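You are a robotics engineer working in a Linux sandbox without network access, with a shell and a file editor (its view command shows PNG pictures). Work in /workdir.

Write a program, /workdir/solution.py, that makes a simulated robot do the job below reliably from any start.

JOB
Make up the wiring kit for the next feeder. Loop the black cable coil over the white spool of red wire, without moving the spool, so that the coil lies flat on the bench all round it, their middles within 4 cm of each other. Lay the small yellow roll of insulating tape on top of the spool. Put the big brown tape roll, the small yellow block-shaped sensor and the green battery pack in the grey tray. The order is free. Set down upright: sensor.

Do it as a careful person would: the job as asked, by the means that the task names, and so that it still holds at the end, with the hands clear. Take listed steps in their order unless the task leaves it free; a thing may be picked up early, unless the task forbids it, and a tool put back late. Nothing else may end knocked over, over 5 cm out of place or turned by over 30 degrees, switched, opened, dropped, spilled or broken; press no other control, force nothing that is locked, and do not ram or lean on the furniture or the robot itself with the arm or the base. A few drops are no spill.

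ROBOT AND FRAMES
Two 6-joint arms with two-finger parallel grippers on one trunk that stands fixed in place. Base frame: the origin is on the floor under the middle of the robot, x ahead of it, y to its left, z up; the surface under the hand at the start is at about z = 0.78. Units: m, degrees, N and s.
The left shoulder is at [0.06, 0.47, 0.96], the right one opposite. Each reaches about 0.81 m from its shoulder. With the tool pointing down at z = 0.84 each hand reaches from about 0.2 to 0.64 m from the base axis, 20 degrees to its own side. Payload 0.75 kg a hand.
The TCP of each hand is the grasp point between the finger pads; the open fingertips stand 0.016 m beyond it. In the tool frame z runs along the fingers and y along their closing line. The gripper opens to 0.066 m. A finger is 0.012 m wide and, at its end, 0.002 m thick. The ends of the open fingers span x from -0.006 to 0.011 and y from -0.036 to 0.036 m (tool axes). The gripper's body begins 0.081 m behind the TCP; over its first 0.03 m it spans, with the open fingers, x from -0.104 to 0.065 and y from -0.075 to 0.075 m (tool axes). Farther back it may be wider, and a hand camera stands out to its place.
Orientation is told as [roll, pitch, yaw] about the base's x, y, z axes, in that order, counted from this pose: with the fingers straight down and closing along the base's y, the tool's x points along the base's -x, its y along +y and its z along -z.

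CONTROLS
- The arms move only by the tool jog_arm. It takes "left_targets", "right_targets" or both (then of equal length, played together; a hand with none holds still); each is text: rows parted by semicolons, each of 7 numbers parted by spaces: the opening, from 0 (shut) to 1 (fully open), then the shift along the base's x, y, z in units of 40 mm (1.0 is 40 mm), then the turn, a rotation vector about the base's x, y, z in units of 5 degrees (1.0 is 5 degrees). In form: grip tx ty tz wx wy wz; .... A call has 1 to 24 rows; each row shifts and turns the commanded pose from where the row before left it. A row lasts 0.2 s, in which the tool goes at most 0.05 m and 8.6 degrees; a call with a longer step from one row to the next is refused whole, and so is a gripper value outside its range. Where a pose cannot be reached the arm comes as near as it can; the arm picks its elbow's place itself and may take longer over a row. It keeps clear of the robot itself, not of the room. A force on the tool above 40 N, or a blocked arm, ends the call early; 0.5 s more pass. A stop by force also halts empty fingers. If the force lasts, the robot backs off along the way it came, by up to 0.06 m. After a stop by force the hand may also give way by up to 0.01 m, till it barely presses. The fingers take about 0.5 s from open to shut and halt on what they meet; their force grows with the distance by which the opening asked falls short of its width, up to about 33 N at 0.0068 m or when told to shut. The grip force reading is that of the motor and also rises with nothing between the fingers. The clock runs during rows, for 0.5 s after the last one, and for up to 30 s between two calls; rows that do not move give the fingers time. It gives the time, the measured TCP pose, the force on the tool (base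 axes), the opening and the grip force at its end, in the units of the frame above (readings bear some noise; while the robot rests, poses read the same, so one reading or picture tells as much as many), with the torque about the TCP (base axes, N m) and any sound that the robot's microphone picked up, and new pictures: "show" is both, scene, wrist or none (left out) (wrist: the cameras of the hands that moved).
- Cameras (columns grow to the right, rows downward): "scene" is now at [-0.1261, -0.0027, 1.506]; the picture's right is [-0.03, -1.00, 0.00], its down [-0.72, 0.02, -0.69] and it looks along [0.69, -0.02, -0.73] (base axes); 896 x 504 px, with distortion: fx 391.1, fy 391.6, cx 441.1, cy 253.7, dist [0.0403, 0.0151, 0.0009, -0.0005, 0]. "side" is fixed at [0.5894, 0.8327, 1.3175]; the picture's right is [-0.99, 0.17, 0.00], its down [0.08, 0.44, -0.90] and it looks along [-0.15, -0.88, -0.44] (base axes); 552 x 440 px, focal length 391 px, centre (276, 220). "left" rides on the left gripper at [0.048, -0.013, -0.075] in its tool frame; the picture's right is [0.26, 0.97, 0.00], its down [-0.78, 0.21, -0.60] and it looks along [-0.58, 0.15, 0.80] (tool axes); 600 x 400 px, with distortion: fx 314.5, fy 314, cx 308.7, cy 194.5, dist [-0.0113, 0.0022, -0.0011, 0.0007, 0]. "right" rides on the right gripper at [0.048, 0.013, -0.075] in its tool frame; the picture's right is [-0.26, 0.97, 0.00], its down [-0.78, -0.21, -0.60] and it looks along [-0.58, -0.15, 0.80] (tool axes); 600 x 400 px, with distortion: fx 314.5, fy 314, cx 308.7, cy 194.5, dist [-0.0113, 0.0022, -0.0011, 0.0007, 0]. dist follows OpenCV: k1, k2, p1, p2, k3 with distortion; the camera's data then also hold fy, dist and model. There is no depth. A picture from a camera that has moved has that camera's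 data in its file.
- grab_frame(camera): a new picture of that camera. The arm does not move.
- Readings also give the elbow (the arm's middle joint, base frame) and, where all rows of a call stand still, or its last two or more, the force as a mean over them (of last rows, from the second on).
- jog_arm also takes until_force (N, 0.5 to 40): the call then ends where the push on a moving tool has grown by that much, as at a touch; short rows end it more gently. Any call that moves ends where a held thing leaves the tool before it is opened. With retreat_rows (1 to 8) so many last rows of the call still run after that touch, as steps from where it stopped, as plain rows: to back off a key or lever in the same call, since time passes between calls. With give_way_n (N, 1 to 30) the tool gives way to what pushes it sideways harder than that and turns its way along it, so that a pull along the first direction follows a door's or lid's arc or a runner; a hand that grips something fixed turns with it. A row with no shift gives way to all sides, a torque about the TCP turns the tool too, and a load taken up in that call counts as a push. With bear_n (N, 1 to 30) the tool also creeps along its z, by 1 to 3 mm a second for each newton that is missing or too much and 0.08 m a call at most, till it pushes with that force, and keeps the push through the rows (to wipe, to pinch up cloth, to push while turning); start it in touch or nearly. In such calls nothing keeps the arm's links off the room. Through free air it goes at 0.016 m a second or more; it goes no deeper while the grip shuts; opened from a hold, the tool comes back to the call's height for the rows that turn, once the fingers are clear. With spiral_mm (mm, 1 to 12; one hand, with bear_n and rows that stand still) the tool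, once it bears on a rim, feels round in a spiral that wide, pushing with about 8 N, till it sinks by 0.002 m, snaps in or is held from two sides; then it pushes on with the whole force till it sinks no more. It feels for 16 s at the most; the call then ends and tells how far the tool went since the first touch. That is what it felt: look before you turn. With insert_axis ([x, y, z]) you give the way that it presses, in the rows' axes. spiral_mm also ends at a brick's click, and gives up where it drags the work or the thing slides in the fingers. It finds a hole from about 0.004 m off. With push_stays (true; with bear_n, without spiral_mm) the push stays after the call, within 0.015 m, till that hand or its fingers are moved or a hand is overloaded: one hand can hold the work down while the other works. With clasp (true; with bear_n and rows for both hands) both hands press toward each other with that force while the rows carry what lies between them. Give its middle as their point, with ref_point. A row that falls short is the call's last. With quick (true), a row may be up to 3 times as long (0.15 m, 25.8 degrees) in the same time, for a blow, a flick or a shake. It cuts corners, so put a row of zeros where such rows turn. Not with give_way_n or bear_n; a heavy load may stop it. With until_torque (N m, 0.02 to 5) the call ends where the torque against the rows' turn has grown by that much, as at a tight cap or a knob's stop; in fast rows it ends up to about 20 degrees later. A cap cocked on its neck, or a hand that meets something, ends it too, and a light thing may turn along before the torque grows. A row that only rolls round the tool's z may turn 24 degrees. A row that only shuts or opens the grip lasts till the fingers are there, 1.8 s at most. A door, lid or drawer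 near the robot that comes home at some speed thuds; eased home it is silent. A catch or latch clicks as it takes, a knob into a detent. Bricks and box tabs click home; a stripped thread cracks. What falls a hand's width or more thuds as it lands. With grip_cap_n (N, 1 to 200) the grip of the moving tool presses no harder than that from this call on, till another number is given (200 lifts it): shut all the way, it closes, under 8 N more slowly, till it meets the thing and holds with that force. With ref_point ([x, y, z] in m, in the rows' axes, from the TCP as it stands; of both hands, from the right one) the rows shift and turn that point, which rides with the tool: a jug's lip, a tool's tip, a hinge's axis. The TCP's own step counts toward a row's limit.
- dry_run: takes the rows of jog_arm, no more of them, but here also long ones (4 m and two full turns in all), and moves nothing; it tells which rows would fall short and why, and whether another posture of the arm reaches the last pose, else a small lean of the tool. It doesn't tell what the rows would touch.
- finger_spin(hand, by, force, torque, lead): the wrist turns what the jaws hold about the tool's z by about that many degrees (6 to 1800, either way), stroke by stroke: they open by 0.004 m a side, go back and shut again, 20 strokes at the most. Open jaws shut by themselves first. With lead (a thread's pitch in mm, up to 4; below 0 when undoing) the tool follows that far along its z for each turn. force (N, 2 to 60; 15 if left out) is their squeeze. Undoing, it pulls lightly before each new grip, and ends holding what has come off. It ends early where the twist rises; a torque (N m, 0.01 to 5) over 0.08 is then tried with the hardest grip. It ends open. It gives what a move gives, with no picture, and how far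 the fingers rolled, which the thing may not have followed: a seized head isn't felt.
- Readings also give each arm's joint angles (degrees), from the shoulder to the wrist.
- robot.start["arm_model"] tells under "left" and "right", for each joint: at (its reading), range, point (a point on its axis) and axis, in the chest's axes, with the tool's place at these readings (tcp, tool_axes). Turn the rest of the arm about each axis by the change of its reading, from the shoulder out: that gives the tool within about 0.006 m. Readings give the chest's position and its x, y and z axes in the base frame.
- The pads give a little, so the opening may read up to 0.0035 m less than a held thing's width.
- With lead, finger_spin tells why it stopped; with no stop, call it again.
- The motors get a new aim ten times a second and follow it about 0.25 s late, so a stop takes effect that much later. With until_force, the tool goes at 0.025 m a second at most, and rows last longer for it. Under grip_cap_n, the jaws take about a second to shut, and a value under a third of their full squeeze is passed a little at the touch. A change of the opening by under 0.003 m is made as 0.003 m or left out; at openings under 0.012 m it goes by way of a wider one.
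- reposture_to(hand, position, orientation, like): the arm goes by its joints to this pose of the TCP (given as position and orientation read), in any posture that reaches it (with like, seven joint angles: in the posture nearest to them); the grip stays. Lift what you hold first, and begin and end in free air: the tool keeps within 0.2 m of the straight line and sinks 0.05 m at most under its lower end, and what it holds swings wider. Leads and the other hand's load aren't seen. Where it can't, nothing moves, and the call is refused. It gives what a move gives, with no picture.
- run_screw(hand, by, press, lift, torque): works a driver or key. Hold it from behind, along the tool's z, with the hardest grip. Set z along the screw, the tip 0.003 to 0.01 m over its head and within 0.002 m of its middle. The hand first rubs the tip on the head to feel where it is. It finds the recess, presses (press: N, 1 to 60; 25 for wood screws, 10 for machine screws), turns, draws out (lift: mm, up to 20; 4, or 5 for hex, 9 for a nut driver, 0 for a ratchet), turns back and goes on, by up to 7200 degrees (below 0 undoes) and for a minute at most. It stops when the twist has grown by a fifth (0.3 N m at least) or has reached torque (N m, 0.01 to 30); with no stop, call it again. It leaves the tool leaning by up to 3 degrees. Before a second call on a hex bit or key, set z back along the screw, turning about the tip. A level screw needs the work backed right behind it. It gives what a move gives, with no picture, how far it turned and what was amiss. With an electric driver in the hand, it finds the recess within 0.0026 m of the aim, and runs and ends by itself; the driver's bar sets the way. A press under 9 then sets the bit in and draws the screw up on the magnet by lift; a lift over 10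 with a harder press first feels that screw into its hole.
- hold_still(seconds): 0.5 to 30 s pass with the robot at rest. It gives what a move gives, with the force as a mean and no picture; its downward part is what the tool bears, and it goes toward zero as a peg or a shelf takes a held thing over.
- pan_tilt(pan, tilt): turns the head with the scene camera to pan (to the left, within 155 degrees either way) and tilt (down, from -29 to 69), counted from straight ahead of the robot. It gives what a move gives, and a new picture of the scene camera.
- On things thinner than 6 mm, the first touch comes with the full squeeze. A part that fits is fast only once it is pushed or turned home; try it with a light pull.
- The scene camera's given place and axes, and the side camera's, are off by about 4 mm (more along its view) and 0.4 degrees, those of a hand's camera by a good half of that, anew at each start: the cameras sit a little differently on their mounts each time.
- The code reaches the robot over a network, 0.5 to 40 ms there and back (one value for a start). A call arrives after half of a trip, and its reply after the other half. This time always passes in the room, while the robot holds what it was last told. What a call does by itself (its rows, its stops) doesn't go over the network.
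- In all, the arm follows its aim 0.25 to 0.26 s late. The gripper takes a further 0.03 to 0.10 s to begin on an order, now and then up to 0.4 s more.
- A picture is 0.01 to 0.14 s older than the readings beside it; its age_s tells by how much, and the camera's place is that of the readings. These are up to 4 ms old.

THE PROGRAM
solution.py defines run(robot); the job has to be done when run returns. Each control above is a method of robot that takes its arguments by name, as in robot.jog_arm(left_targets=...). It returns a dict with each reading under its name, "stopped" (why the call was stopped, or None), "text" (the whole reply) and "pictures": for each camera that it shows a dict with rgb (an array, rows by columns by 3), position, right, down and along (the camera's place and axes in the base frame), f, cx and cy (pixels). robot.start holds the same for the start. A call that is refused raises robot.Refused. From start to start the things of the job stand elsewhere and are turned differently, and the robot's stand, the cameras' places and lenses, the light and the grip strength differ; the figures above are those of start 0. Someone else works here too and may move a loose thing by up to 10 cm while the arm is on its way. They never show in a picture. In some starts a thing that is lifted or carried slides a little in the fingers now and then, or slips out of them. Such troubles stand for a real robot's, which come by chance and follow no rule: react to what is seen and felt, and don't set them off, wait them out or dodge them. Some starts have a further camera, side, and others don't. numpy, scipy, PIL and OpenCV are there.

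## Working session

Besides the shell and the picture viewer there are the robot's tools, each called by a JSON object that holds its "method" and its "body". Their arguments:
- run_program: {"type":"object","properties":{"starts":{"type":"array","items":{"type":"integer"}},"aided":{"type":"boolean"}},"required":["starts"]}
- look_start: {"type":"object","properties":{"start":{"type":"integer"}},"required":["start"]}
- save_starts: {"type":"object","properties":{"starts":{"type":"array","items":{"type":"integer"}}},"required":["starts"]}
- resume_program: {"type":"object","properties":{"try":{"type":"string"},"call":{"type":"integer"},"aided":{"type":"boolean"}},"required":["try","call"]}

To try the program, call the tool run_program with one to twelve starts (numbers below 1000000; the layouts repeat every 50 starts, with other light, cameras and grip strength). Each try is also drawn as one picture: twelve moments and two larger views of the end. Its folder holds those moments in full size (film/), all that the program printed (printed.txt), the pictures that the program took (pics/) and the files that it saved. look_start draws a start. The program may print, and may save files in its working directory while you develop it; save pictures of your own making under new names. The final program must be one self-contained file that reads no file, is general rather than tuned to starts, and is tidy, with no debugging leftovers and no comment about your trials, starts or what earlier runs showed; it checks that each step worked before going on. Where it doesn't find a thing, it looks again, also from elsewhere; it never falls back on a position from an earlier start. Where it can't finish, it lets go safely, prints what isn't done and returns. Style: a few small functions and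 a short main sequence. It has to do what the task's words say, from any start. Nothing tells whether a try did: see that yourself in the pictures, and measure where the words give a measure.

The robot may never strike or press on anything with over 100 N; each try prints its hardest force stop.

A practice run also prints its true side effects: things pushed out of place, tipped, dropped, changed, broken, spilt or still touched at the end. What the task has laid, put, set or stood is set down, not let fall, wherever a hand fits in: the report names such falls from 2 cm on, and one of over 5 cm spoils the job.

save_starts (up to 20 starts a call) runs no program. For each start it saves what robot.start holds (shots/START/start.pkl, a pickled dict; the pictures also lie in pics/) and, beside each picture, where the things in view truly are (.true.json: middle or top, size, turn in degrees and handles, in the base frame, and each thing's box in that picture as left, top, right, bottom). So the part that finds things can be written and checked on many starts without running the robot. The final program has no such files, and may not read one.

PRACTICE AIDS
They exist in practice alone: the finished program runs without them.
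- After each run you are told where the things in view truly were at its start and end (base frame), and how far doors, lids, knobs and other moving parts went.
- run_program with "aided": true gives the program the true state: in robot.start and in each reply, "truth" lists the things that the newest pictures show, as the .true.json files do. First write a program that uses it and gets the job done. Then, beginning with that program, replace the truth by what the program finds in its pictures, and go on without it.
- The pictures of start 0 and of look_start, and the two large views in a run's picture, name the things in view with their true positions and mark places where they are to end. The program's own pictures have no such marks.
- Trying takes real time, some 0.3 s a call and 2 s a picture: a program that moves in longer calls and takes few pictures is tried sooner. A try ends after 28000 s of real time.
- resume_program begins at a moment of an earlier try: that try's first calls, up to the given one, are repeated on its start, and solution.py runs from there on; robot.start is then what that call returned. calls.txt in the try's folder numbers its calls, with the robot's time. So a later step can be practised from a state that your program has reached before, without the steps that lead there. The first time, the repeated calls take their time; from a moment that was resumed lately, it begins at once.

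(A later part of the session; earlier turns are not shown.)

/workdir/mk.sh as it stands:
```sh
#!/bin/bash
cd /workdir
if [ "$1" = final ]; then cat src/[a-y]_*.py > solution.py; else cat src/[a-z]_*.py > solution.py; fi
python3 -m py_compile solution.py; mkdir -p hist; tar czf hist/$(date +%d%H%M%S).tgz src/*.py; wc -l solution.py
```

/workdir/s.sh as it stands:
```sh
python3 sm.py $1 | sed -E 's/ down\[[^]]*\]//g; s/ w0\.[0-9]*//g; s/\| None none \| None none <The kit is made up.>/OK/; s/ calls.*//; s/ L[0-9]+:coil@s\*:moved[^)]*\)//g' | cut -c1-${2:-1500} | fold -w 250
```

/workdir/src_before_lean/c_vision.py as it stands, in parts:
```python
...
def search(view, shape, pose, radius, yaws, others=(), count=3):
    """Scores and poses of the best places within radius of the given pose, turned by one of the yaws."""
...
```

{"method": "run_program", "body": {"starts": [114,123,124,125,127,128,130,131,132,133,134,135], "aided": true}}

```text
start 114: the program ran to its end; ended at 384 s after 186 calls; force stops 0; side effects: none; picture: runs/036_start114/film.png
truly, at the start (base frame, m): tied cable coil middle [0.352, -0.325, 0.805], turned -3.0 degrees; assembly bench near end top [0.65, -0.2, 0.78], turned 180.0 degrees; insulating tape middle [0.361, -0.139, 0.789], turned 2.0 degrees; wire spool middle [0.463, -0.12, 0.812], turned 180.0 degrees; tape roll middle [0.423, 0.128, 0.804], turned -19.0 degrees; parts tray top [0.632, 0.176, 0.784], turned -50.0 degrees; new photo sensor middle [0.454, 0.238, 0.797], turned -119.0 degrees; driver battery middle [0.446, 0.349, 0.804], turned -1.0 degrees; rubber stamp middle [0.45, 0.45, 0.819], turned 180.0 degrees; parts tray middle [0.632, 0.176, 0.795], turned -50.0 degrees
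truly, at the end (base frame, m): tied cable coil middle [0.465, -0.127, 0.805], turned -33.0 degrees; assembly bench near end top [0.65, -0.2, 0.78], turned 180.0 degrees; insulating tape middle [0.463, -0.12, 0.853], turned -3.0 degrees; wire spool middle [0.463, -0.12, 0.812], turned 180.0 degrees; tape roll middle [0.656, 0.151, 0.807], turned -32.0 degrees; parts tray top [0.632, 0.176, 0.784], turned -50.0 degrees; new photo sensor middle [0.633, 0.239, 0.8], turned -35.0 degrees; driver battery middle [0.581, 0.206, 0.807], turned 41.0 degrees; test feeder plug middle [0.45, -0.6, 0.828], turned 180.0 degrees; rubber stamp middle [0.45, 0.45, 0.819], turned 180.0 degrees; ink pad middle [0.41, 0.62, 0.788], turned 180.0 degrees; test feeder outfeed shaft middle [0.504, -0.827, 0.896], turned to 0.0 degrees (shut 0.0, open 360.0); test feeder outfeed shaft middle [0.539, -0.827, 0.913], turned to 0.0 degrees (shut 0.0, open 360.0); test feeder outfeed shaft middle [0.575, -0.827, 0.931], turned to 0.0 degrees (shut 0.0, open 360.0); test feeder outfeed shaft middle [0.611, -0.827, 0.949], turned to 0.0 degrees (shut 0.0, open 360.0); test feeder gate middle [0.624, -0.827, 1.171], slid to 0.0037 (shut 0.0, open 0.008)
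truly, parts that move: test feeder outfeed shaft turns from 0 (shut) to 360 (open) degrees: 0 at the start, 0 to 0 on the way, 0 at the end; test feeder outfeed shaft turns from 0 (shut) to 360 (open) degrees: 0 at the start, 0 to 0 on the way, 0 at the end; test feeder outfeed shaft turns from 0 (shut) to 360 (open) degrees: 0 at the start, 0 to 0 on the way, 0 at the end; test feeder outfeed shaft turns from 0 (shut) to 360 (open) degrees: 0 at the start, 0 to 0 on the way, 0 at the end; test feeder gate slides from 0 (shut) to 8 (open) mm: 3.7 at the start, 3.7 to 3.7 on the way, 3.7 at the end; test feeder outfeed shaft turns from 0 (shut) to 360 (open) degrees: 0 at the start, 0 to 0 on the way, 0 at the end

start 123: the program ran to its end; ended at 370 s after 176 calls; force stops 0; side effects: none; picture: runs/036_start123/film.png
truly, at the start (base frame, m): tied cable coil middle [0.401, -0.266, 0.805], turned -1.0 degrees; assembly bench near end top [0.6, -0.15, 0.78], turned -180.0 degrees; insulating tape middle [0.251, -0.065, 0.789], turned 114.0 degrees; wire spool middle [0.367, -0.082, 0.812], turned -180.0 degrees; tape roll middle [0.273, 0.117, 0.804], turned 59.0 degrees; parts tray top [0.582, 0.208, 0.784], turned -88.0 degrees; new photo sensor middle [0.285, 0.272, 0.797], turned -44.0 degrees; driver battery middle [0.38, 0.401, 0.804], turned -14.0 degrees; rubber stamp middle [0.4, 0.5, 0.819], turned -180.0 degrees; parts tray middle [0.582, 0.208, 0.795], turned -88.0 degrees; pliers middle [0.649, 0.408, 0.788], turned 180.0 degrees; test record pad middle [0.62, 0.55, 0.783], turned -180.0 degrees; ink pad middle [0.36, 0.67, 0.788], turned -180.0 degrees
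truly, at the end (base frame, m): tied cable coil middle [0.364, -0.082, 0.805], turned 14.0 degrees; assembly bench near end top [0.6, -0.15, 0.78], turned -180.0 degrees; insulating tape middle [0.368, -0.081, 0.853], turned 96.0 degrees; wire spool middle [0.367, -0.082, 0.812], turned -180.0 degrees; tape roll middle [0.579, 0.17, 0.807], turned 94.0 degrees; parts tray top [0.582, 0.208, 0.784], turned -88.0 degrees; new photo sensor middle [0.537, 0.258, 0.8], turned -88.0 degrees; driver battery middle [0.592, 0.267, 0.807], turned 2.0 degrees; test feeder plug middle [0.4, -0.55, 0.828], turned -180.0 degrees; rubber stamp middle [0.4, 0.5, 0.819], turned -180.0 degrees; ink pad middle [0.36, 0.67, 0.788], turned -180.0 degrees; test feeder outfeed shaft middle [0.454, -0.777, 0.896], turned to 0.0 degrees (shut 0.0, open 360.0); test feeder outfeed shaft middle [0.489, -0.777, 0.913], turned to 0.0 degrees (shut 0.0, open 360.0); test feeder outfeed shaft middle [0.526, -0.777, 0.931], turned to 0.0 degrees (shut 0.0, open 360.0); test feeder outfeed shaft middle [0.561, -0.777, 0.949], turned to 0.0 degrees (shut 0.0, open 360.0); test feeder gate middle [0.574, -0.777, 1.171], slid to 0.0037 (shut 0.0, open 0.008)
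truly, parts that move: test feeder outfeed shaft turns from 0 (shut) to 360 (open) degrees: 0 at the start, 0 to 0 on the way, 0 at the end; test feeder outfeed shaft turns from 0 (shut) to 360 (open) degrees: 0 at the start, 0 to 0 on the way, 0 at the end; test feeder gate slides from 0 (shut) to 8 (open) mm: 3.7 at the start, 3.7 to 3.7 on the way, 3.7 at the end; test feeder outfeed shaft turns from 0 (shut) to 360 (open) degrees: 0 at the start, 0 to 0 on the way, 0 at the end; test feeder outfeed shaft turns from 0 (shut) to 360 (open) degrees: 0 at the start, 0 to 0 on the way, 0 at the end; test feeder outfeed shaft turns from 0 (shut) to 360 (open) degrees: 0 at the start, 0 to 0 on the way, 0 at the end; test feeder outfeed shaft turns from 0 (shut) to 360 (open) degrees: 0 at the start, 0 to 0 on the way, 0 at the end

start 124: the program ran to its end; ended at 385 s after 175 calls; force stops 0; side effects: none; picture: runs/036_start124/film.png
truly, at the start (base frame, m): tied cable coil middle [0.552, -0.282, 0.805], turned -101.0 degrees; assembly bench near end top [0.65, -0.15, 0.78], turned -180.0 degrees; insulating tape middle [0.345, 0.008, 0.789], turned -86.0 degrees; wire spool middle [0.451, -0.04, 0.812], turned -180.0 degrees; tape roll middle [0.36, 0.181, 0.804], turned -43.0 degrees; parts tray top [0.563, 0.2, 0.784], turned 0.0 degrees; new photo sensor middle [0.416, 0.328, 0.797], turned 55.0 degrees; driver battery middle [0.307, 0.378, 0.804], turned -104.0 degrees; rubber stamp middle [0.45, 0.5, 0.819], turned -180.0 degrees; parts tray middle [0.563, 0.2, 0.795], turned 0.0 degrees
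truly, at the end (base frame, m): tied cable coil middle [0.446, -0.043, 0.805], turned -70.0 degrees; assembly bench near end top [0.65, -0.15, 0.78], turned -180.0 degrees; insulating tape middle [0.45, -0.039, 0.853], turned -97.0 degrees; wire spool middle [0.451, -0.04, 0.812], turned 180.0 degrees; tape roll middle [0.599, 0.203, 0.807], turned -22.0 degrees; parts tray top [0.563, 0.2, 0.784], turned 0.0 degrees; new photo sensor middle [0.513, 0.243, 0.8], turned -1.0 degrees; driver battery middle [0.504, 0.181, 0.807], turned -90.0 degrees; test feeder plug middle [0.45, -0.55, 0.828], turned -180.0 degrees; rubber stamp middle [0.45, 0.5, 0.819], turned -180.0 degrees; ink pad middle [0.41, 0.67, 0.788], turned -180.0 degrees; test feeder outfeed shaft middle [0.504, -0.777, 0.896], turned to 0.0 degrees (shut 0.0, open 360.0); test feeder outfeed shaft middle [0.539, -0.777, 0.913], turned to 0.0 degrees (shut 0.0, open 360.0); test feeder outfeed shaft middle [0.576, -0.777, 0.931], turned to 0.0 degrees (shut 0.0, open 360.0); test feeder gate knob middle [0.601, -0.808, 1.138], turned to 90.0 degrees (shut 0.0, open 180.0); test feeder outfeed shaft middle [0.611, -0.777, 0.949], turned to 0.0 degrees (shut 0.0, open 360.0)
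truly, parts that move: test feeder outfeed shaft turns from 0 (shut) to 360 (open) degrees: 0 at the start, 0 to 0 on the way, 0 at the end; test feeder outfeed shaft turns from 0 (shut) to 360 (open) degrees: 0 at the start, 0 to 0 on the way, 0 at the end; test feeder outfeed shaft turns from 0 (shut) to 360 (open) degrees: 0 at the start, 0 to 0 on the way, 0 at the end; test feeder outfeed shaft turns from 0 (shut) to 360 (open) degrees: 0 at the start, 0 to 0 on the way, 0 at the end; test feeder gate knob turns from 0 (shut) to 180 (open) degrees: 90 at the start, 90 to 90 on the way, 90 at the end; test feeder gate slides from 0 (shut) to 8 (open) mm: 3.7 at the start, 3.7 to 3.7 on the way, 3.7 at the end

start 125: the program ran to its end; ended at 449 s after 203 calls; force stops 0; side effects: none; picture: runs/036_start125/film.png
truly, at the start (base frame, m): tied cable coil middle [0.4, -0.27, 0.805], turned -180.0 degrees; assembly bench near end top [0.6, -0.1, 0.78], turned -180.0 degrees; insulating tape middle [0.294, -0.102, 0.789], turned 93.0 degrees; wire spool middle [0.495, 0.042, 0.812], turned -180.0 degrees; tape roll middle [0.36, 0.293, 0.804], turned 79.0 degrees; parts tray top [0.552, 0.223, 0.784], turned 3.0 degrees; new photo sensor middle [0.215, 0.234, 0.797], turned 52.0 degrees; driver battery middle [0.276, 0.41, 0.804], turned -54.0 degrees; parts tray middle [0.552, 0.223, 0.795], turned 3.0 degrees; rubber stamp middle [0.4, 0.55, 0.819], turned -180.0 degrees; pliers middle [0.649, 0.458, 0.788], turned 180.0 degrees
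truly, at the end (base frame, m): tied cable coil middle [0.498, 0.044, 0.805], turned -157.0 degrees; assembly bench near end top [0.6, -0.1, 0.78], turned -180.0 degrees; insulating tape middle [0.497, 0.042, 0.853], turned 119.0 degrees; wire spool middle [0.495, 0.042, 0.812], turned 180.0 degrees; tape roll middle [0.587, 0.231, 0.807], turned 93.0 degrees; parts tray top [0.551, 0.237, 0.784], turned -2.0 degrees; new photo sensor middle [0.514, 0.281, 0.8], turned 178.0 degrees; driver battery middle [0.49, 0.225, 0.807], turned -92.0 degrees; test feeder plug middle [0.4, -0.5, 0.828], turned -180.0 degrees; rubber stamp middle [0.4, 0.55, 0.819], turned -180.0 degrees; test feeder outfeed shaft middle [0.454, -0.727, 0.896], turned to 0.0 degrees (shut 0.0, open 360.0); test feeder outfeed shaft middle [0.489, -0.727, 0.913], turned to 0.0 degrees (shut 0.0, open 360.0); test feeder outfeed shaft middle [0.526, -0.727, 0.931], turned to 0.0 degrees (shut 0.0, open 360.0); test feeder gate knob middle [0.551, -0.758, 1.138], turned to 90.0 degrees (shut 0.0, open 180.0); ink pad middle [0.36, 0.72, 0.788], turned -180.0 degrees; test feeder gate middle [0.574, -0.727, 1.171], slid to 0.0037 (shut 0.0, open 0.008)
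truly, parts that move: test feeder outfeed shaft turns from 0 (shut) to 360 (open) degrees: 0 at the start, 0 to 0 on the way, 0 at the end; test feeder gate slides from 0 (shut) to 8 (open) mm: 3.7 at the start, 3.7 to 3.7 on the way, 3.7 at the end; test feeder outfeed shaft turns from 0 (shut) to 360 (open) degrees: 0 at the start, 0 to 0 on the way, 0 at the end; test feeder outfeed shaft turns from 0 (shut) to 360 (open) degrees: 0 at the start, 0 to 0 on the way, 0 at the end; test feeder feed shaft turns from 0 (shut) to 360 (open) degrees: 0 at the start, 0 to 0 on the way, 0 at the end; test feeder outfeed shaft turns from 0 (shut) to 360 (open) degrees: 0 at the start, 0 to 0 on the way, 0 at the end; test feeder outfeed shaft turns from 0 (shut) to 360 (open) degrees: 0 at the start, 0 to 0 on the way, 0 at the end; test feeder outfeed shaft turns from 0 (shut) to 360 (open) degrees: 0 at the start, 0 to 0 on the way, 0 at the end

start 127: the program ran to its end; ended at 460 s after 213 calls; force stops 0; side effects: none; picture: runs/036_start127/film.png
truly, at the start (base frame, m): tied cable coil middle [0.4, -0.27, 0.805], turned -180.0 degrees; assembly bench near end top [0.6, -0.1, 0.78], turned -180.0 degrees; insulating tape middle [0.382, -0.097, 0.789], turned 143.0 degrees; wire spool middle [0.453, 0.028, 0.812], turned -180.0 degrees; tape roll middle [0.246, 0.132, 0.804], turned 64.0 degrees; parts tray top [0.643, 0.191, 0.784], turned 7.0 degrees; new photo sensor middle [0.28, 0.462, 0.797], turned -96.0 degrees; driver battery middle [0.505, 0.37, 0.804], turned -130.0 degrees; rubber stamp middle [0.4, 0.55, 0.819], turned -180.0 degrees; parts tray middle [0.643, 0.191, 0.795], turned 7.0 degrees
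truly, at the end (base frame, m): tied cable coil middle [0.452, 0.024, 0.805], turned -31.0 degrees; assembly bench near end top [0.6, -0.1, 0.78], turned -180.0 degrees; insulating tape middle [0.45, 0.024, 0.853], turned -162.0 degrees; wire spool middle [0.453, 0.028, 0.812], turned 180.0 degrees; tape roll middle [0.685, 0.193, 0.807], turned 156.0 degrees; parts tray top [0.643, 0.191, 0.784], turned 7.0 degrees; new photo sensor middle [0.584, 0.226, 0.8], turned -173.0 degrees; driver battery middle [0.595, 0.168, 0.807], turned -69.0 degrees; test feeder plug middle [0.4, -0.5, 0.828], turned -180.0 degrees; rubber stamp middle [0.4, 0.55, 0.819], turned -180.0 degrees; test feeder outfeed shaft middle [0.454, -0.727, 0.896], turned to 0.0 degrees (shut 0.0, open 360.0); test feeder outfeed shaft middle [0.489, -0.727, 0.913], turned to 0.0 degrees (shut 0.0, open 360.0); test feeder outfeed shaft middle [0.526, -0.727, 0.931], turned to 0.0 degrees (shut 0.0, open 360.0); test feeder gate knob middle [0.551, -0.758, 1.138], turned to 90.0 degrees (shut 0.0, open 180.0); test feeder outfeed shaft middle [0.561, -0.727, 0.949], turned to 0.0 degrees (shut 0.0, open 360.0); ink pad middle [0.36, 0.72, 0.788], turned -180.0 degrees
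truly, parts that move: test feeder gate knob turns from 0 (shut) to 180 (open) degrees: 90 at the start, 90 to 90 on the way, 90 at the end; test feeder outfeed shaft turns from 0 (shut) to 360 (open) degrees: 0 at the start, 0 to 0 on the way, 0 at the end; test feeder gate slides from 0 (shut) to 8 (open) mm: 3.7 at the start, 3.7 to 3.7 on the way, 3.7 at the end; test feeder outfeed shaft turns from 0 (shut) to 360 (open) degrees: 0 at the start, 0 to 0 on the way, 0 at the end; test feeder outfeed shaft turns from 0 (shut) to 360 (open) degrees: 0 at the start, 0 to 0 on the way, 0 at the end; test feeder outfeed shaft turns from 0 (shut) to 360 (open) degrees: 0 at the start, 0 to 0 on the way, 0 at the end; test feeder outfeed shaft turns from 0 (shut) to 360 (open) degrees: 0 at the start, 0 to 0 on the way, 0 at the end; test feeder outfeed shaft turns from 0 (shut) to 360 (open) degrees: 0 at the start, 0 to 0 on the way, 0 at the end

start 128: the program ran to its end; ended at 393 s after 186 calls; force stops 0; side effects: none; picture: runs/036_start128/film.png
truly, at the start (base frame, m): tied cable coil middle [0.393, -0.377, 0.805], turned -148.0 degrees; assembly bench near end top [0.6, -0.25, 0.78], turned 180.0 degrees; insulating tape middle [0.256, -0.085, 0.789], turned 16.0 degrees; wire spool middle [0.521, -0.122, 0.812], turned 180.0 degrees; tape roll middle [0.432, 0.121, 0.804], turned -19.0 degrees; parts tray top [0.596, 0.159, 0.784], turned 84.0 degrees; new photo sensor middle [0.291, 0.163, 0.797], turned 175.0 degrees; driver battery middle [0.294, 0.327, 0.804], turned -58.0 degrees; rubber stamp middle [0.4, 0.4, 0.819], turned 180.0 degrees; parts tray middle [0.596, 0.159, 0.795], turned 84.0 degrees
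truly, at the end (base frame, m): tied cable coil middle [0.519, -0.126, 0.805], turned -120.0 degrees; assembly bench near end top [0.6, -0.25, 0.78], turned 180.0 degrees; insulating tape middle [0.522, -0.123, 0.853], turned 14.0 degrees; wire spool middle [0.521, -0.122, 0.812], turned 180.0 degrees; tape roll middle [0.593, 0.118, 0.807], turned -5.0 degrees; parts tray top [0.596, 0.159, 0.784], turned 84.0 degrees; new photo sensor middle [0.559, 0.211, 0.8], turned -97.0 degrees; driver battery middle [0.616, 0.21, 0.807], turned -36.0 degrees; test feeder plug middle [0.4, -0.65, 0.828], turned 180.0 degrees; ink pad middle [0.36, 0.57, 0.788], turned 180.0 degrees; rubber stamp middle [0.4, 0.4, 0.819], turned 180.0 degrees; test feeder outfeed shaft middle [0.454, -0.877, 0.896], turned to 0.0 degrees (shut 0.0, open 360.0); test feeder outfeed shaft middle [0.489, -0.877, 0.913], turned to 0.0 degrees (shut 0.0, open 360.0); test feeder outfeed shaft middle [0.525, -0.877, 0.931], turned to 0.0 degrees (shut 0.0, open 360.0); test record pad middle [0.62, 0.59, 0.783], turned 180.0 degrees; test feeder outfeed shaft middle [0.561, -0.877, 0.949], turned to 0.0 degrees (shut 0.0, open 360.0)
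truly, parts that move: test feeder outfeed shaft turns from 0 (shut) to 360 (open) degrees: 0 at the start, 0 to 0 on the way, 0 at the end; test feeder outfeed shaft turns from 0 (shut) to 360 (open) degrees: 0 at the start, 0 to 0 on the way, 0 at the end; test feeder outfeed shaft turns from 0 (shut) to 360 (open) degrees: 0 at the start, 0 to 0 on the way, 0 at the end; test feeder gate slides from 0 (shut) to 8 (open) mm: 3.7 at the start, 3.7 to 3.7 on the way, 3.7 at the end; test feeder gate knob turns from 0 (shut) to 180 (open) degrees: 90 at the start, 90 to 90 on the way, 90 at the end; test feeder outfeed shaft turns from 0 (shut) to 360 (open) degrees: 0 at the start, 0 to 0 on the way, 0 at the end; test feeder outfeed shaft turns from 0 (shut) to 360 (open) degrees: 0 at the start, 0 to 0 on the way, 0 at the end

start 130: the program ran to its end; ended at 376 s after 188 calls; force stops 0; side effects: none; picture: runs/036_start130/film.png
truly, at the start (base frame, m): tied cable coil middle [0.506, -0.316, 0.805], turned -7.0 degrees; assembly bench near end top [0.6, -0.2, 0.78], turned 180.0 degrees; insulating tape middle [0.281, -0.202, 0.789], turned -55.0 degrees; wire spool middle [0.399, -0.085, 0.812], turned 180.0 degrees; tape roll middle [0.3, 0.166, 0.804], turned 118.0 degrees; parts tray top [0.562, 0.144, 0.784], turned 44.0 degrees; new photo sensor middle [0.291, 0.294, 0.797], turned 150.0 degrees; driver battery middle [0.417, 0.324, 0.804], turned 151.0 degrees; parts tray middle [0.562, 0.144, 0.795], turned 44.0 degrees; rubber stamp middle [0.4, 0.45, 0.819], turned 180.0 degrees
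truly, at the end (base frame, m): tied cable coil middle [0.401, -0.089, 0.805], turned -2.0 degrees; assembly bench near end top [0.6, -0.2, 0.78], turned 180.0 degrees; insulating tape middle [0.398, -0.086, 0.853], turned -57.0 degrees; wire spool middle [0.399, -0.085, 0.812], turned 180.0 degrees; tape roll middle [0.584, 0.171, 0.807], turned 159.0 degrees; parts tray top [0.562, 0.144, 0.784], turned 45.0 degrees; new photo sensor middle [0.492, 0.136, 0.8], turned -136.0 degrees; driver battery middle [0.534, 0.091, 0.807], turned 149.0 degrees; test feeder plug middle [0.4, -0.6, 0.828], turned 180.0 degrees; rubber stamp middle [0.4, 0.45, 0.819], turned 180.0 degrees; ink pad middle [0.36, 0.62, 0.788], turned 180.0 degrees; test feeder outfeed shaft middle [0.454, -0.827, 0.896], turned to 0.0 degrees (shut 0.0, open 360.0); test feeder outfeed shaft middle [0.489, -0.827, 0.913], turned to 0.0 degrees (shut 0.0, open 360.0); test feeder outfeed shaft middle [0.525, -0.827, 0.931], turned to 0.0 degrees (shut 0.0, open 360.0); test feeder outfeed shaft middle [0.561, -0.827, 0.949], turned to 0.0 degrees (shut 0.0, open 360.0); test feeder gate knob middle [0.55, -0.858, 1.138], turned to 90.0 degrees (shut 0.0, open 180.0)
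truly, parts that move: test feeder outfeed shaft turns from 0 (shut) to 360 (open) degrees: 0 at the start, 0 to 0 on the way, 0 at the end; test feeder outfeed shaft turns from 0 (shut) to 360 (open) degrees: 0 at the start, 0 to 0 on the way, 0 at the end; test feeder outfeed shaft turns from 0 (shut) to 360 (open) degrees: 0 at the start, 0 to 0 on the way, 0 at the end; test feeder outfeed shaft turns from 0 (shut) to 360 (open) degrees: 0 at the start, 0 to 0 on the way, 0 at the end; test feeder gate slides from 0 (shut) to 8 (open) mm: 3.7 at the start, 3.7 to 3.7 on the way, 3.7 at the end; test feeder gate knob turns from 0 (shut) to 180 (open) degrees: 90 at the start, 90 to 90 on the way, 90 at the end; test feeder outfeed shaft turns from 0 (shut) to 360 (open) degrees: 0 at the start, 0 to 0 on the way, 0 at the end; test feeder outfeed shaft turns from 0 (shut) to 360 (open) degrees: 0 at the start, 0 to 0 on the way, 0 at the end

start 131: the program ran to its end; ended at 441 s after 210 calls; force stops 0; side effects: none; picture: runs/036_start131/film.png
truly, at the start (base frame, m): tied cable coil middle [0.398, -0.383, 0.805], turned 177.0 degrees; assembly bench near end top [0.6, -0.2, 0.78], turned 180.0 degrees; insulating tape middle [0.254, -0.189, 0.789], turned -127.0 degrees; wire spool middle [0.415, -0.177, 0.812], turned 180.0 degrees; tape roll middle [0.298, 0.183, 0.804], turned 129.0 degrees; parts tray top [0.637, 0.061, 0.784], turned -106.0 degrees; new photo sensor middle [0.243, 0.335, 0.797], turned 57.0 degrees; driver battery middle [0.313, 0.321, 0.804], turned -97.0 degrees; rubber stamp middle [0.4, 0.45, 0.819], turned 180.0 degrees; parts tray middle [0.637, 0.061, 0.795], turned -106.0 degrees; pliers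 middle [0.649, 0.357, 0.788], turned 180.0 degrees; test record pad middle [0.62, 0.5, 0.783], turned 180.0 degrees
truly, at the end (base frame, m): tied cable coil middle [0.417, -0.179, 0.805], turned 179.0 degrees; assembly bench near end top [0.6, -0.2, 0.78], turned 180.0 degrees; insulating tape middle [0.414, -0.177, 0.853], turned -141.0 degrees; wire spool middle [0.415, -0.177, 0.812], turned 180.0 degrees; tape roll middle [0.59, 0.046, 0.807], turned 126.0 degrees; parts tray top [0.606, 0.081, 0.784], turned -116.0 degrees; new photo sensor middle [0.601, 0.145, 0.8], turned -101.0 degrees; driver battery middle [0.654, 0.123, 0.807], turned 154.0 degrees; test feeder plug middle [0.4, -0.6, 0.828], turned 180.0 degrees; rubber stamp middle [0.4, 0.45, 0.819], turned 180.0 degrees; ink pad middle [0.36, 0.62, 0.788], turned 180.0 degrees; test feeder outfeed shaft middle [0.454, -0.827, 0.896], turned to 0.0 degrees (shut 0.0, open 360.0); test feeder outfeed shaft middle [0.489, -0.827, 0.913], turned to 0.0 degrees (shut 0.0, open 360.0); test feeder outfeed shaft middle [0.525, -0.827, 0.931], turned to 0.0 degrees (shut 0.0, open 360.0); test feeder outfeed shaft middle [0.561, -0.827, 0.949], turned to 0.0 degrees (shut 0.0, open 360.0); test feeder gate middle [0.574, -0.827, 1.171], slid to 0.0037 (shut 0.0, open 0.008)
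truly, parts that move: test feeder outfeed shaft turns from 0 (shut) to 360 (open) degrees: 0 at the start, 0 to 0 on the way, 0 at the end; test feeder gate slides from 0 (shut) to 8 (open) mm: 3.7 at the start, 3.7 to 3.7 on the way, 3.7 at the end; test feeder outfeed shaft turns from 0 (shut) to 360 (open) degrees: 0 at the start, 0 to 0 on the way, 0 at the end; test feeder outfeed shaft turns from 0 (shut) to 360 (open) degrees: 0 at the start, 0 to 0 on the way, 0 at the end; test feeder outfeed shaft turns from 0 (shut) to 360 (open) degrees: 0 at the start, 0 to 0 on the way, 0 at the end; test feeder outfeed shaft turns from 0 (shut) to 360 (open) degrees: 0 at the start, 0 to 0 on the way, 0 at the end; test feeder outfeed shaft turns from 0 (shut) to 360 (open) degrees: 0 at the start, 0 to 0 on the way, 0 at the end; test feeder feed shaft turns from 0 (shut) to 360 (open) degrees: 0 at the start, 0 to 0 on the way, 0 at the end

start 132: the program ran to its end; ended at 398 s after 188 calls; force stops 0; side effects: none; picture: runs/036_start132/film.png
truly, at the start (base frame, m): tied cable coil middle [0.45, -0.367, 0.805], turned -99.0 degrees; assembly bench near end top [0.6, -0.2, 0.78], turned -180.0 degrees; insulating tape middle [0.251, -0.117, 0.789], turned 168.0 degrees; wire spool middle [0.371, -0.107, 0.812], turned -180.0 degrees; tape roll middle [0.294, 0.124, 0.804], turned -34.0 degrees; parts tray top [0.586, 0.061, 0.784], turned 175.0 degrees; new photo sensor middle [0.324, 0.299, 0.797], turned 125.0 degrees; driver battery middle [0.455, 0.246, 0.804], turned -172.0 degrees; rubber stamp middle [0.4, 0.45, 0.819], turned -180.0 degrees; parts tray middle [0.586, 0.061, 0.795], turned 175.0 degrees; pliers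 middle [0.649, 0.358, 0.788], turned 180.0 degrees
truly, at the end (base frame, m): tied cable coil middle [0.374, -0.105, 0.805], turned -67.0 degrees; assembly bench near end top [0.6, -0.2, 0.78], turned -180.0 degrees; insulating tape middle [0.37, -0.106, 0.853], turned 152.0 degrees; wire spool middle [0.371, -0.107, 0.812], turned 180.0 degrees; tape roll middle [0.627, 0.063, 0.807], turned 0.0 degrees; parts tray top [0.586, 0.061, 0.784], turned 175.0 degrees; new photo sensor middle [0.534, 0.107, 0.8], turned 175.0 degrees; driver battery middle [0.537, 0.05, 0.807], turned 115.0 degrees; test feeder plug middle [0.4, -0.6, 0.828], turned -180.0 degrees; rubber stamp middle [0.4, 0.45, 0.819], turned -180.0 degrees; ink pad middle [0.36, 0.62, 0.788], turned -180.0 degrees; test feeder outfeed shaft middle [0.454, -0.827, 0.896], turned to 0.0 degrees (shut 0.0, open 360.0); test feeder outfeed shaft middle [0.489, -0.827, 0.913], turned to 0.0 degrees (shut 0.0, open 360.0); test feeder outfeed shaft middle [0.526, -0.827, 0.931], turned to 0.0 degrees (shut 0.0, open 360.0); test feeder outfeed shaft middle [0.561, -0.827, 0.949], turned to 0.0 degrees (shut 0.0, open 360.0); test feeder gate middle [0.574, -0.827, 1.171], slid to 0.0037 (shut 0.0, open 0.008)
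truly, parts that move: test feeder gate knob turns from 0 (shut) to 180 (open) degrees: 90 at the start, 90 to 90 on the way, 90 at the end; test feeder gate slides from 0 (shut) to 8 (open) mm: 3.7 at the start, 3.7 to 3.7 on the way, 3.7 at the end; test feeder outfeed shaft turns from 0 (shut) to 360 (open) degrees: 0 at the start, 0 to 0 on the way, 0 at the end; test feeder outfeed shaft turns from 0 (shut) to 360 (open) degrees: 0 at the start, 0 to 0 on the way, 0 at the end; test feeder outfeed shaft turns from 0 (shut) to 360 (open) degrees: 0 at the start, 0 to 0 on the way, 0 at the end; test feeder outfeed shaft turns from 0 (shut) to 360 (open) degrees: 0 at the start, 0 to 0 on the way, 0 at the end; test feeder outfeed shaft turns from 0 (shut) to 360 (open) degrees: 0 at the start, 0 to 0 on the way, 0 at the end; test feeder outfeed shaft turns from 0 (shut) to 360 (open) degrees: 0 at the start, 0 to 0 on the way, 0 at the end

start 133: the program ran to its end; ended at 393 s after 184 calls; force stops 0; side effects: none; picture: runs/036_start133/film.png
truly, at the start (base frame, m): tied cable coil middle [0.447, -0.35, 0.805], turned 162.0 degrees; assembly bench near end top [0.6, -0.25, 0.78], turned -180.0 degrees; insulating tape middle [0.25, -0.224, 0.789], turned -3.0 degrees; wire spool middle [0.507, -0.132, 0.812], turned -180.0 degrees; tape roll middle [0.342, 0.104, 0.804], turned -176.0 degrees; parts tray top [0.565, 0.095, 0.784], turned 158.0 degrees; new photo sensor middle [0.24, 0.249, 0.797], turned 33.0 degrees; driver battery middle [0.297, 0.354, 0.804], turned -62.0 degrees; rubber stamp middle [0.4, 0.4, 0.819], turned -180.0 degrees; parts tray middle [0.565, 0.095, 0.795], turned 158.0 degrees; pliers middle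 [0.649, 0.308, 0.788], turned 180.0 degrees; test record pad middle [0.62, 0.45, 0.783], turned -180.0 degrees
truly, at the end (base frame, m): tied cable coil middle [0.51, -0.136, 0.805], turned 153.0 degrees; assembly bench near end top [0.6, -0.25, 0.78], turned -180.0 degrees; insulating tape middle [0.507, -0.132, 0.853], turned -47.0 degrees; wire spool middle [0.507, -0.132, 0.812], turned 180.0 degrees; tape roll middle [0.594, 0.087, 0.807], turned -131.0 degrees; parts tray top [0.565, 0.095, 0.784], turned 158.0 degrees; new photo sensor middle [0.522, 0.15, 0.8], turned 113.0 degrees; driver battery middle [0.503, 0.091, 0.807], turned -22.0 degrees; test feeder plug middle [0.4, -0.65, 0.828], turned -180.0 degrees; ink pad middle [0.36, 0.57, 0.788], turned -180.0 degrees; rubber stamp middle [0.4, 0.4, 0.819], turned -180.0 degrees; test feeder outfeed shaft middle [0.454, -0.877, 0.896], turned to 0.0 degrees (shut 0.0, open 360.0); test feeder outfeed shaft middle [0.489, -0.877, 0.913], turned to 0.0 degrees (shut 0.0, open 360.0); test feeder outfeed shaft middle [0.526, -0.877, 0.931], turned to 0.0 degrees (shut 0.0, open 360.0); test record pad middle [0.62, 0.59, 0.783], turned -180.0 degrees; test record pad middle [0.62, 0.45, 0.783], turned -180.0 degrees
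truly, parts that move: test feeder outfeed shaft turns from 0 (shut) to 360 (open) degrees: 0 at the start, 0 to 0 on the way, 0 at the end; test feeder outfeed shaft turns from 0 (shut) to 360 (open) degrees: 0 at the start, 0 to 0 on the way, 0 at the end; test feeder outfeed shaft turns from 0 (shut) to 360 (open) degrees: 0 at the start, 0 to 0 on the way, 0 at the end; test feeder gate slides from 0 (shut) to 8 (open) mm: 3.7 at the start, 3.7 to 3.7 on the way, 3.7 at the end; test feeder outfeed shaft turns from 0 (shut) to 360 (open) degrees: 0 at the start, 0 to 0 on the way, 0 at the end; test feeder outfeed shaft turns from 0 (shut) to 360 (open) degrees: 0 at the start, 0 to 0 on the way, 0 at the end

start 134: the program ran to its end; ended at 504 s after 246 calls; force stops 0; side effects: none; picture: runs/036_start134/film.png
truly, at the start (base frame, m): tied cable coil middle [0.462, -0.363, 0.805], turned 173.0 degrees; assembly bench near end top [0.6, -0.2, 0.78], turned -180.0 degrees; insulating tape middle [0.255, -0.307, 0.789], turned 18.0 degrees; wire spool middle [0.526, -0.12, 0.812], turned -180.0 degrees; tape roll middle [0.388, 0.111, 0.804], turned 77.0 degrees; parts tray top [0.625, 0.078, 0.784], turned -164.0 degrees; new photo sensor middle [0.361, 0.294, 0.797], turned 146.0 degrees; driver battery middle [0.32, 0.435, 0.804], turned -105.0 degrees; rubber stamp middle [0.4, 0.45, 0.819], turned -180.0 degrees; parts tray middle [0.625, 0.078, 0.795], turned -164.0 degrees
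truly, at the end (base frame, m): tied cable coil middle [0.528, -0.123, 0.805], turned 175.0 degrees; assembly bench near end top [0.6, -0.2, 0.78], turned -180.0 degrees; insulating tape middle [0.531, -0.119, 0.853], turned -75.0 degrees; wire spool middle [0.526, -0.12, 0.812], turned -180.0 degrees; tape roll middle [0.653, 0.117, 0.807], turned 107.0 degrees; parts tray top [0.613, 0.102, 0.784], turned -164.0 degrees; new photo sensor middle [0.551, 0.127, 0.8], turned -164.0 degrees; driver battery middle [0.57, 0.072, 0.807], turned 135.0 degrees; test feeder plug middle [0.4, -0.6, 0.828], turned -180.0 degrees; rubber stamp middle [0.4, 0.45, 0.819], turned -180.0 degrees; ink pad middle [0.36, 0.62, 0.788], turned -180.0 degrees; test feeder outfeed shaft middle [0.454, -0.827, 0.896], turned to 0.0 degrees (shut 0.0, open 360.0); test feeder outfeed shaft middle [0.489, -0.827, 0.913], turned to 0.0 degrees (shut 0.0, open 360.0); test feeder outfeed shaft middle [0.526, -0.827, 0.931], turned to 0.0 degrees (shut 0.0, open 360.0); test feeder gate middle [0.574, -0.827, 1.171], slid to 0.0037 (shut 0.0, open 0.008); test feeder outfeed shaft middle [0.561, -0.827, 0.949], turned to 0.0 degrees (shut 0.0, open 360.0)
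truly, parts that move: test feeder outfeed shaft turns from 0 (shut) to 360 (open) degrees: 0 at the start, 0 to 0 on the way, 0 at the end; test feeder outfeed shaft turns from 0 (shut) to 360 (open) degrees: 0 at the start, 0 to 0 on the way, 0 at the end; test feeder gate knob turns from 0 (shut) to 180 (open) degrees: 90 at the start, 90 to 90 on the way, 90 at the end; test feeder gate slides from 0 (shut) to 8 (open) mm: 3.7 at the start, 3.7 to 3.7 on the way, 3.7 at the end; test feeder outfeed shaft turns from 0 (shut) to 360 (open) degrees: 0 at the start, 0 to 0 on the way, 0 at the end; test feeder outfeed shaft turns from 0 (shut) to 360 (open) degrees: 0 at the start, 0 to 0 on the way, 0 at the end; test feeder outfeed shaft turns from 0 (shut) to 360 (open) degrees: 0 at the start, 0 to 0 on the way, 0 at the end

start 135: the program ran to its end; ended at 424 s after 204 calls; force stops 0; side effects: none; picture: runs/036_start135/film.png
truly, at the start (base frame, m): tied cable coil middle [0.377, -0.27, 0.805], turned -5.0 degrees; assembly bench near end top [0.6, -0.2, 0.78], turned 180.0 degrees; insulating tape middle [0.319, -0.062, 0.789], turned -98.0 degrees; wire spool middle [0.486, -0.058, 0.812], turned 180.0 degrees; tape roll middle [0.292, 0.123, 0.804], turned -175.0 degrees; parts tray top [0.488, 0.118, 0.784], turned 22.0 degrees; new photo sensor middle [0.217, 0.306, 0.797], turned 24.0 degrees; driver battery middle [0.443, 0.315, 0.804], turned 33.0 degrees; parts tray middle [0.488, 0.118, 0.795], turned 22.0 degrees; rubber stamp middle [0.4, 0.45, 0.819], turned 180.0 degrees
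truly, at the end (base frame, m): tied cable coil middle [0.492, -0.06, 0.805], turned 1.0 degrees; assembly bench near end top [0.6, -0.2, 0.78], turned 180.0 degrees; insulating tape middle [0.486, -0.058, 0.853], turned -117.0 degrees; wire spool middle [0.486, -0.058, 0.812], turned 180.0 degrees; tape roll middle [0.519, 0.151, 0.807], turned -143.0 degrees; parts tray top [0.483, 0.144, 0.784], turned 17.0 degrees; new photo sensor middle [0.441, 0.093, 0.8], turned 47.0 degrees; driver battery middle [0.421, 0.15, 0.807], turned 107.0 degrees; test feeder plug middle [0.4, -0.6, 0.828], turned 180.0 degrees; rubber stamp middle [0.4, 0.45, 0.819], turned 180.0 degrees; ink pad middle [0.36, 0.62, 0.788], turned 180.0 degrees; test feeder outfeed shaft middle [0.454, -0.827, 0.896], turned to 0.0 degrees (shut 0.0, open 360.0); test feeder outfeed shaft middle [0.489, -0.827, 0.913], turned to 0.0 degrees (shut 0.0, open 360.0); test feeder outfeed shaft middle [0.525, -0.827, 0.931], turned to 0.0 degrees (shut 0.0, open 360.0); test feeder outfeed shaft middle [0.561, -0.827, 0.949], turned to 0.0 degrees (shut 0.0, open 360.0); test feeder gate middle [0.574, -0.827, 1.171], slid to 0.0037 (shut 0.0, open 0.008)
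truly, parts that move: test feeder outfeed shaft turns from 0 (shut) to 360 (open) degrees: 0 at the start, 0 to 0 on the way, 0 at the end; test feeder gate knob turns from 0 (shut) to 180 (open) degrees: 90 at the start, 90 to 90 on the way, 90 at the end; test feeder gate slides from 0 (shut) to 8 (open) mm: 3.7 at the start, 3.7 to 3.7 on the way, 3.7 at the end; test feeder outfeed shaft turns from 0 (shut) to 360 (open) degrees: 0 at the start, 0 to 0 on the way, 0 at the end; test feeder outfeed shaft turns from 0 (shut) to 360 (open) degrees: 0 at the start, 0 to 0 on the way, 0 at the end; test feeder outfeed shaft turns from 0 (shut) to 360 (open) degrees: 0 at the start, 0 to 0 on the way, 0 at the end; test feeder outfeed shaft turns from 0 (shut) to 360 (open) degrees: 0 at the start, 0 to 0 on the way, 0 at the end; test feeder outfeed shaft turns from 0 (shut) to 360 (open) degrees: 0 at the start, 0 to 0 on the way, 0 at the end
```

```bash
cd /workdir; ./s.sh 036 900
```

```text
== 036_start114 | tape r1.5 t-0 | coil r2.5 t-0 sag16 | roll l2.3 t35 | sensor l1.6 t22 | battery l2.0 t22 OK <cpu 112
== 036_start123 | tape r1.5 t-0 | coil r2.2 t-8 sag8 | roll l0.9 t10 | sensor l0.4 t7 | battery l0.9 t8 OK <cpu 119
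== 036_start124 | tape r2.0 t10 | coil r2.8 t-8 sag17 | roll l0.9 t10 L20:roll@l*:moved0.42/0.4e(-1,4,1 tilt 10/1) L21:roll@l*:moved0.74/0.7e(0,4,0 tilt 9/9) | sensor l0.3 t8 | battery l0.8 t7 OK <cpu 119
== 036_start125 | tray l0.2 t-0 | tape l2.6 t20 L7:tape@l:moved0.90/0.5e(-2,-1,1) <the tape (moved)> | tape l2.6 t20 | coil r3.4 t8 sag21 | roll l0.8 t0 | sensor l1.7 t-22 | battery l0.8 t-0 OK <cpu 130
== 036_start127 | tape r2.9 t28 | coil r2.2 t-8 sag14 | roll l3.1 t28 L21:roll@l*:moved0.34/0.4e(5,1,-5 tilt 7/4) | NUDGE l2.0 t28 | sensor l1.9 t23 L30:sens@l:moved0.70/1.0e(-3,4,0,-0d) <the sensor (moved)> | sensor l1.4 t15 | battery l1.1 t23 OK <c
pu 136
== 036_start128 | tape r2.1 t10 | coil r2.8 t-8 sag8 | roll l1.5 t20 {c96 miss -1.4 1.4 -6.5} | NUDGE l1.2 t28 | sensor l0.4 t7 | battery l1.6 t22 OK <cpu 116
== 036_start130 | tape r1.5 t-0 | coil r2.3 t-0 sag16 | roll l1.2 t20 | sensor l0.6 t8 | battery l1.4 t15 {c173 miss -1.7 0.7 -6.9} OK <cpu 105
== 036_start131 | tray l2.3 t28 | tape r1.5 t-0 | coil r2.6 t-8 sag13 | roll l2.8 t35 | sensor l3.5 t-22 | battery l7.1 t37 OK <cpu 117
== 036_start132 | tape r1.5 t-0 | coil r3.0 t-0 sag17 | roll l3.3 t28 | NUDGE l2.5 t35 | sensor l3.0 t30 | battery l1.8 t30 OK <cpu 118
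== 036_start133 | tape r1.7 t-0 | coil r2.8 t-8 L11:coil@s:moved0.78/0.9e(-1,-3,-2) <the coil (moved)> | coil r2.1 t-0 sag20 | roll l2.1 t35 L23:roll@l*:moved0.81/0.3e(-1,-1,0 tilt 5/6) | sensor l1.6 t-7 | battery l3.8 t15 OK <cpu 118
== 036_start134 | tray l1.1 t20 | tape r2.4 t-10 L7:tape@s:gone0.01/0.3e(10,75,1) L7:tape@r:moved0.87/0.7e(0,-5,0) <the tape (moved)> | tape r2.6 t-10 | coil r2.7 t-0 sag17 | roll l3.3 t35 | NUDGE l1.2 t35 | sensor l0.9 t23 | battery l2.1 t30 OK <cpu
 136
== 036_start135 | tray l0.5 t-0 | tape r2.4 t-10 | coil r2.7 t8 sag21 | roll l0.7 t0 | sensor l1.7 t-15 | battery l1.5 t-0 OK <cpu 122
```

```bash
cd /workdir && for r in 020 021 022 023 024 025 026 029 030 031 032 035 036; do python3 sm.py $r 2>/dev/null | python3 -c "
import sys,re
for l in sys.stdin:
    n=l.split()[1] if l.startswith('==') else ''
    for seg in l.split('|'):
        if seg.strip().startswith('coil'):
            w=re.search(r' w(0\.\d+)',seg); s=re.findall(r'sag(-?\d+)',seg); t=re.search(r' t(-?\d+)',seg)
            if w: print(w.group(1),n,'t'+t.group(1),'sag',','.join(s),'LEFT' if 'left the tool' in seg else '', 'SLID' if 'slid' in seg else '')
"; done | sort | awk '{print}' > o.txt; wc -l o.txt; head -12 o.txt; echo ...; tail -32 o.txt; grep -E "LEFT|SLID" o.txt
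```

```text
113 o.txt
0.0456 025_start23 t-0 sag 23  
0.046 021_start29 t-0 sag 20  
0.046 024_start23 t-0 sag 19  
0.046 031_start78 t-8 sag   
0.0461 026_start60 t-0 sag 7  
0.0462 026_start65 t-0 sag 26  
0.0462 036_start128 t-8 sag 8  
0.0462 036_start130 t-0 sag 16  
0.0464 022_start23 t-0 sag   
0.0464 022_start36 t-0 sag 8  
0.0464 029_start75 t-8 sag 25  
0.0464 032_start86 t-0 sag 14  
...
0.05 024_start6 t-0 sag 18  
0.05 026_start67 t-0 sag 17  
0.0501 025_start50 t-8 sag 21  
0.0501 025_start61 t-0 sag 11  
0.0501 031_start78 t8 sag 14  
0.0501 036_start124 t-8 sag 17  
0.0502 020_start29 t8 sag 9,15  
0.0502 022_start21 t8 sag 7  
0.0502 025_start56 t8 sag 22  
0.0502 029_start74 t-0 sag 19  
0.0502 030_start74 t-8 sag 10  
0.0502 031_start76 t-11 sag 21  
0.0502 031_start77 t-8 sag   
0.0502 032_start129 t-8 sag 24  
0.0502 032_start79 t-8 sag 7  
0.0502 035_start116 t-0 sag 15  
0.0502 036_start131 t-8 sag 13  
0.0503 026_start63 t-0 sag 15  
0.0503 032_start104 t-8 sag 15  
0.0503 036_start132 t-0 sag 17  
0.0504 020_start37 t-0 sag 47  
0.0504 031_start81 t8 sag 10  
0.0505 021_start22 t-0 sag 12  
0.0507 022_start34 t8 sag 18  
0.0507 026_start71 t8 sag 25  
0.0507 029_start73 t-8 sag 15  
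0.0507 031_start80 t-0 sag 16  
0.0508 021_start37 t-0 sag 9,7  
0.0508 022_start24 t8 sag 17  
0.0508 023_start1 t8 sag 45  
0.0508 036_start127 t-8 sag 14  
0.051 035_start121 t8 sag 27  
0.049 024_start1 t-0 sag 4 LEFT 
0.0499 035_start114 t-8 sag  LEFT 
```

```bash
cd /workdir && ./mk.sh final && python3 -m pyflakes solution.py 2>&1 | head; awk 'length>130{print FILENAME": "FNR": "length}' src/[a-y]_*.py | wc -l; awk 'length>120' solution.py | wc -l; awk 'length>130{print FNR": "$0}' solution.py; python3 - <<'E'
import ast,re,collections
s=open('solution.py').read(); t=ast.parse(s)
names=collections.Counter(re.findall(r'[A-Za-z_]\w*',s))
for n in ast.walk(t):
    if isinstance(n,(ast.FunctionDef,ast.ClassDef)) and names[n.name]<2: print('unused',n.name)
    if isinstance(n,ast.Name) and isinstance(n.ctx,ast.Store) and names[n.id]<2: print('unused var',n.id)
    if isinstance(n,ast.FunctionDef):
        body=ast.dump(ast.Module(n.body,[]))
        for a in n.args.args:
            if a.arg!='self' and f"id='{a.arg}'" not in body: print('unused arg',n.name,a.arg)
        if n.end_lineno-n.lineno>27: print('long',n.name,n.end_lineno-n.lineno)
print(re.findall(r'.*(?:truth|open\(|debug|start \d|trial|TODO).*',s))
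E
```

```text
1776 solution.py
python3.13: No module named pyflakes
13
53
240:         np.maximum(vivid * ramp(hue, 31, 40) * ramp(hue, 80, 66), 0.7 * red_hue * ramp(saturation, 0.15, 0.3) * ramp(value, 0.36, 0.24)),
756:         fallen += [each for each in ranked_fits(world, view, name, tipped, LEANING_DOUBT, (-30, 0, 30)) if leans(world, name, each.pose)]
795:     steps = np.random.default_rng(0).multivariate_normal(np.zeros(6), covariance, count * (np.trace(covariance[:3, :3]) > 0.008**2))
800:     """The best of the fits that were made with the loose covariance, and whether it is a surprise; a surprise has to fit better."""
874:     return rigid(PAD + slides[:, None] * UP, rotations) @ shifted(held, -PAD), np.linalg.norm([rises, pivots, slides * 1000], axis=0)
981:         spots, width = np.array(spots + [(x, y, 0.021, 90) for x in (-0.098, 0.098) for y in (-0.04, -0.02, 0, 0.02, 0.04)]), 0.005
1098:     return Goals((goals.poses[:, None] @ variants).reshape(-1, 4, 4), (goals.costs[:, None] + costs + np.zeros(len(variants))).ravel())
1115:     costs = shortfall(clearance(obstacles, rims), 0.04, 0.006) + shortfall(rims[..., 0].min(-1), 0.235, 0.2) + apart(places, layout[name])
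1330:         effort = np.r_[0, np.cumsum(np.max([np.linalg.norm(steps[:, :3], axis=1) / pace, np.linalg.norm(steps[:, 3:], axis=1) / 0.1,
1345:         return np.array([joints_for(self.side, within_reach(self.side, stepped(start, step * k))) for k in np.linspace(0, 1, 9)[1:]])
1377:                 path[:, :3] = [joints_for(self.side, within_reach(self.side, shifted(tool, UP * up)))[:3] for tool, up in zip(tools, rise)]
1580:     world.assume(name, set_on(name, pose, support_level(world, name, pose)), doubt(0.004, 0.0005, 0.3, 0.1 if name in ROUND else 4))
1673:         unsure = [name for name in qualities if name != "stamp" and (name in doubted or qualities[name] < 0.4 + 0.04 * self.tries[name])]
unused run
[]
```

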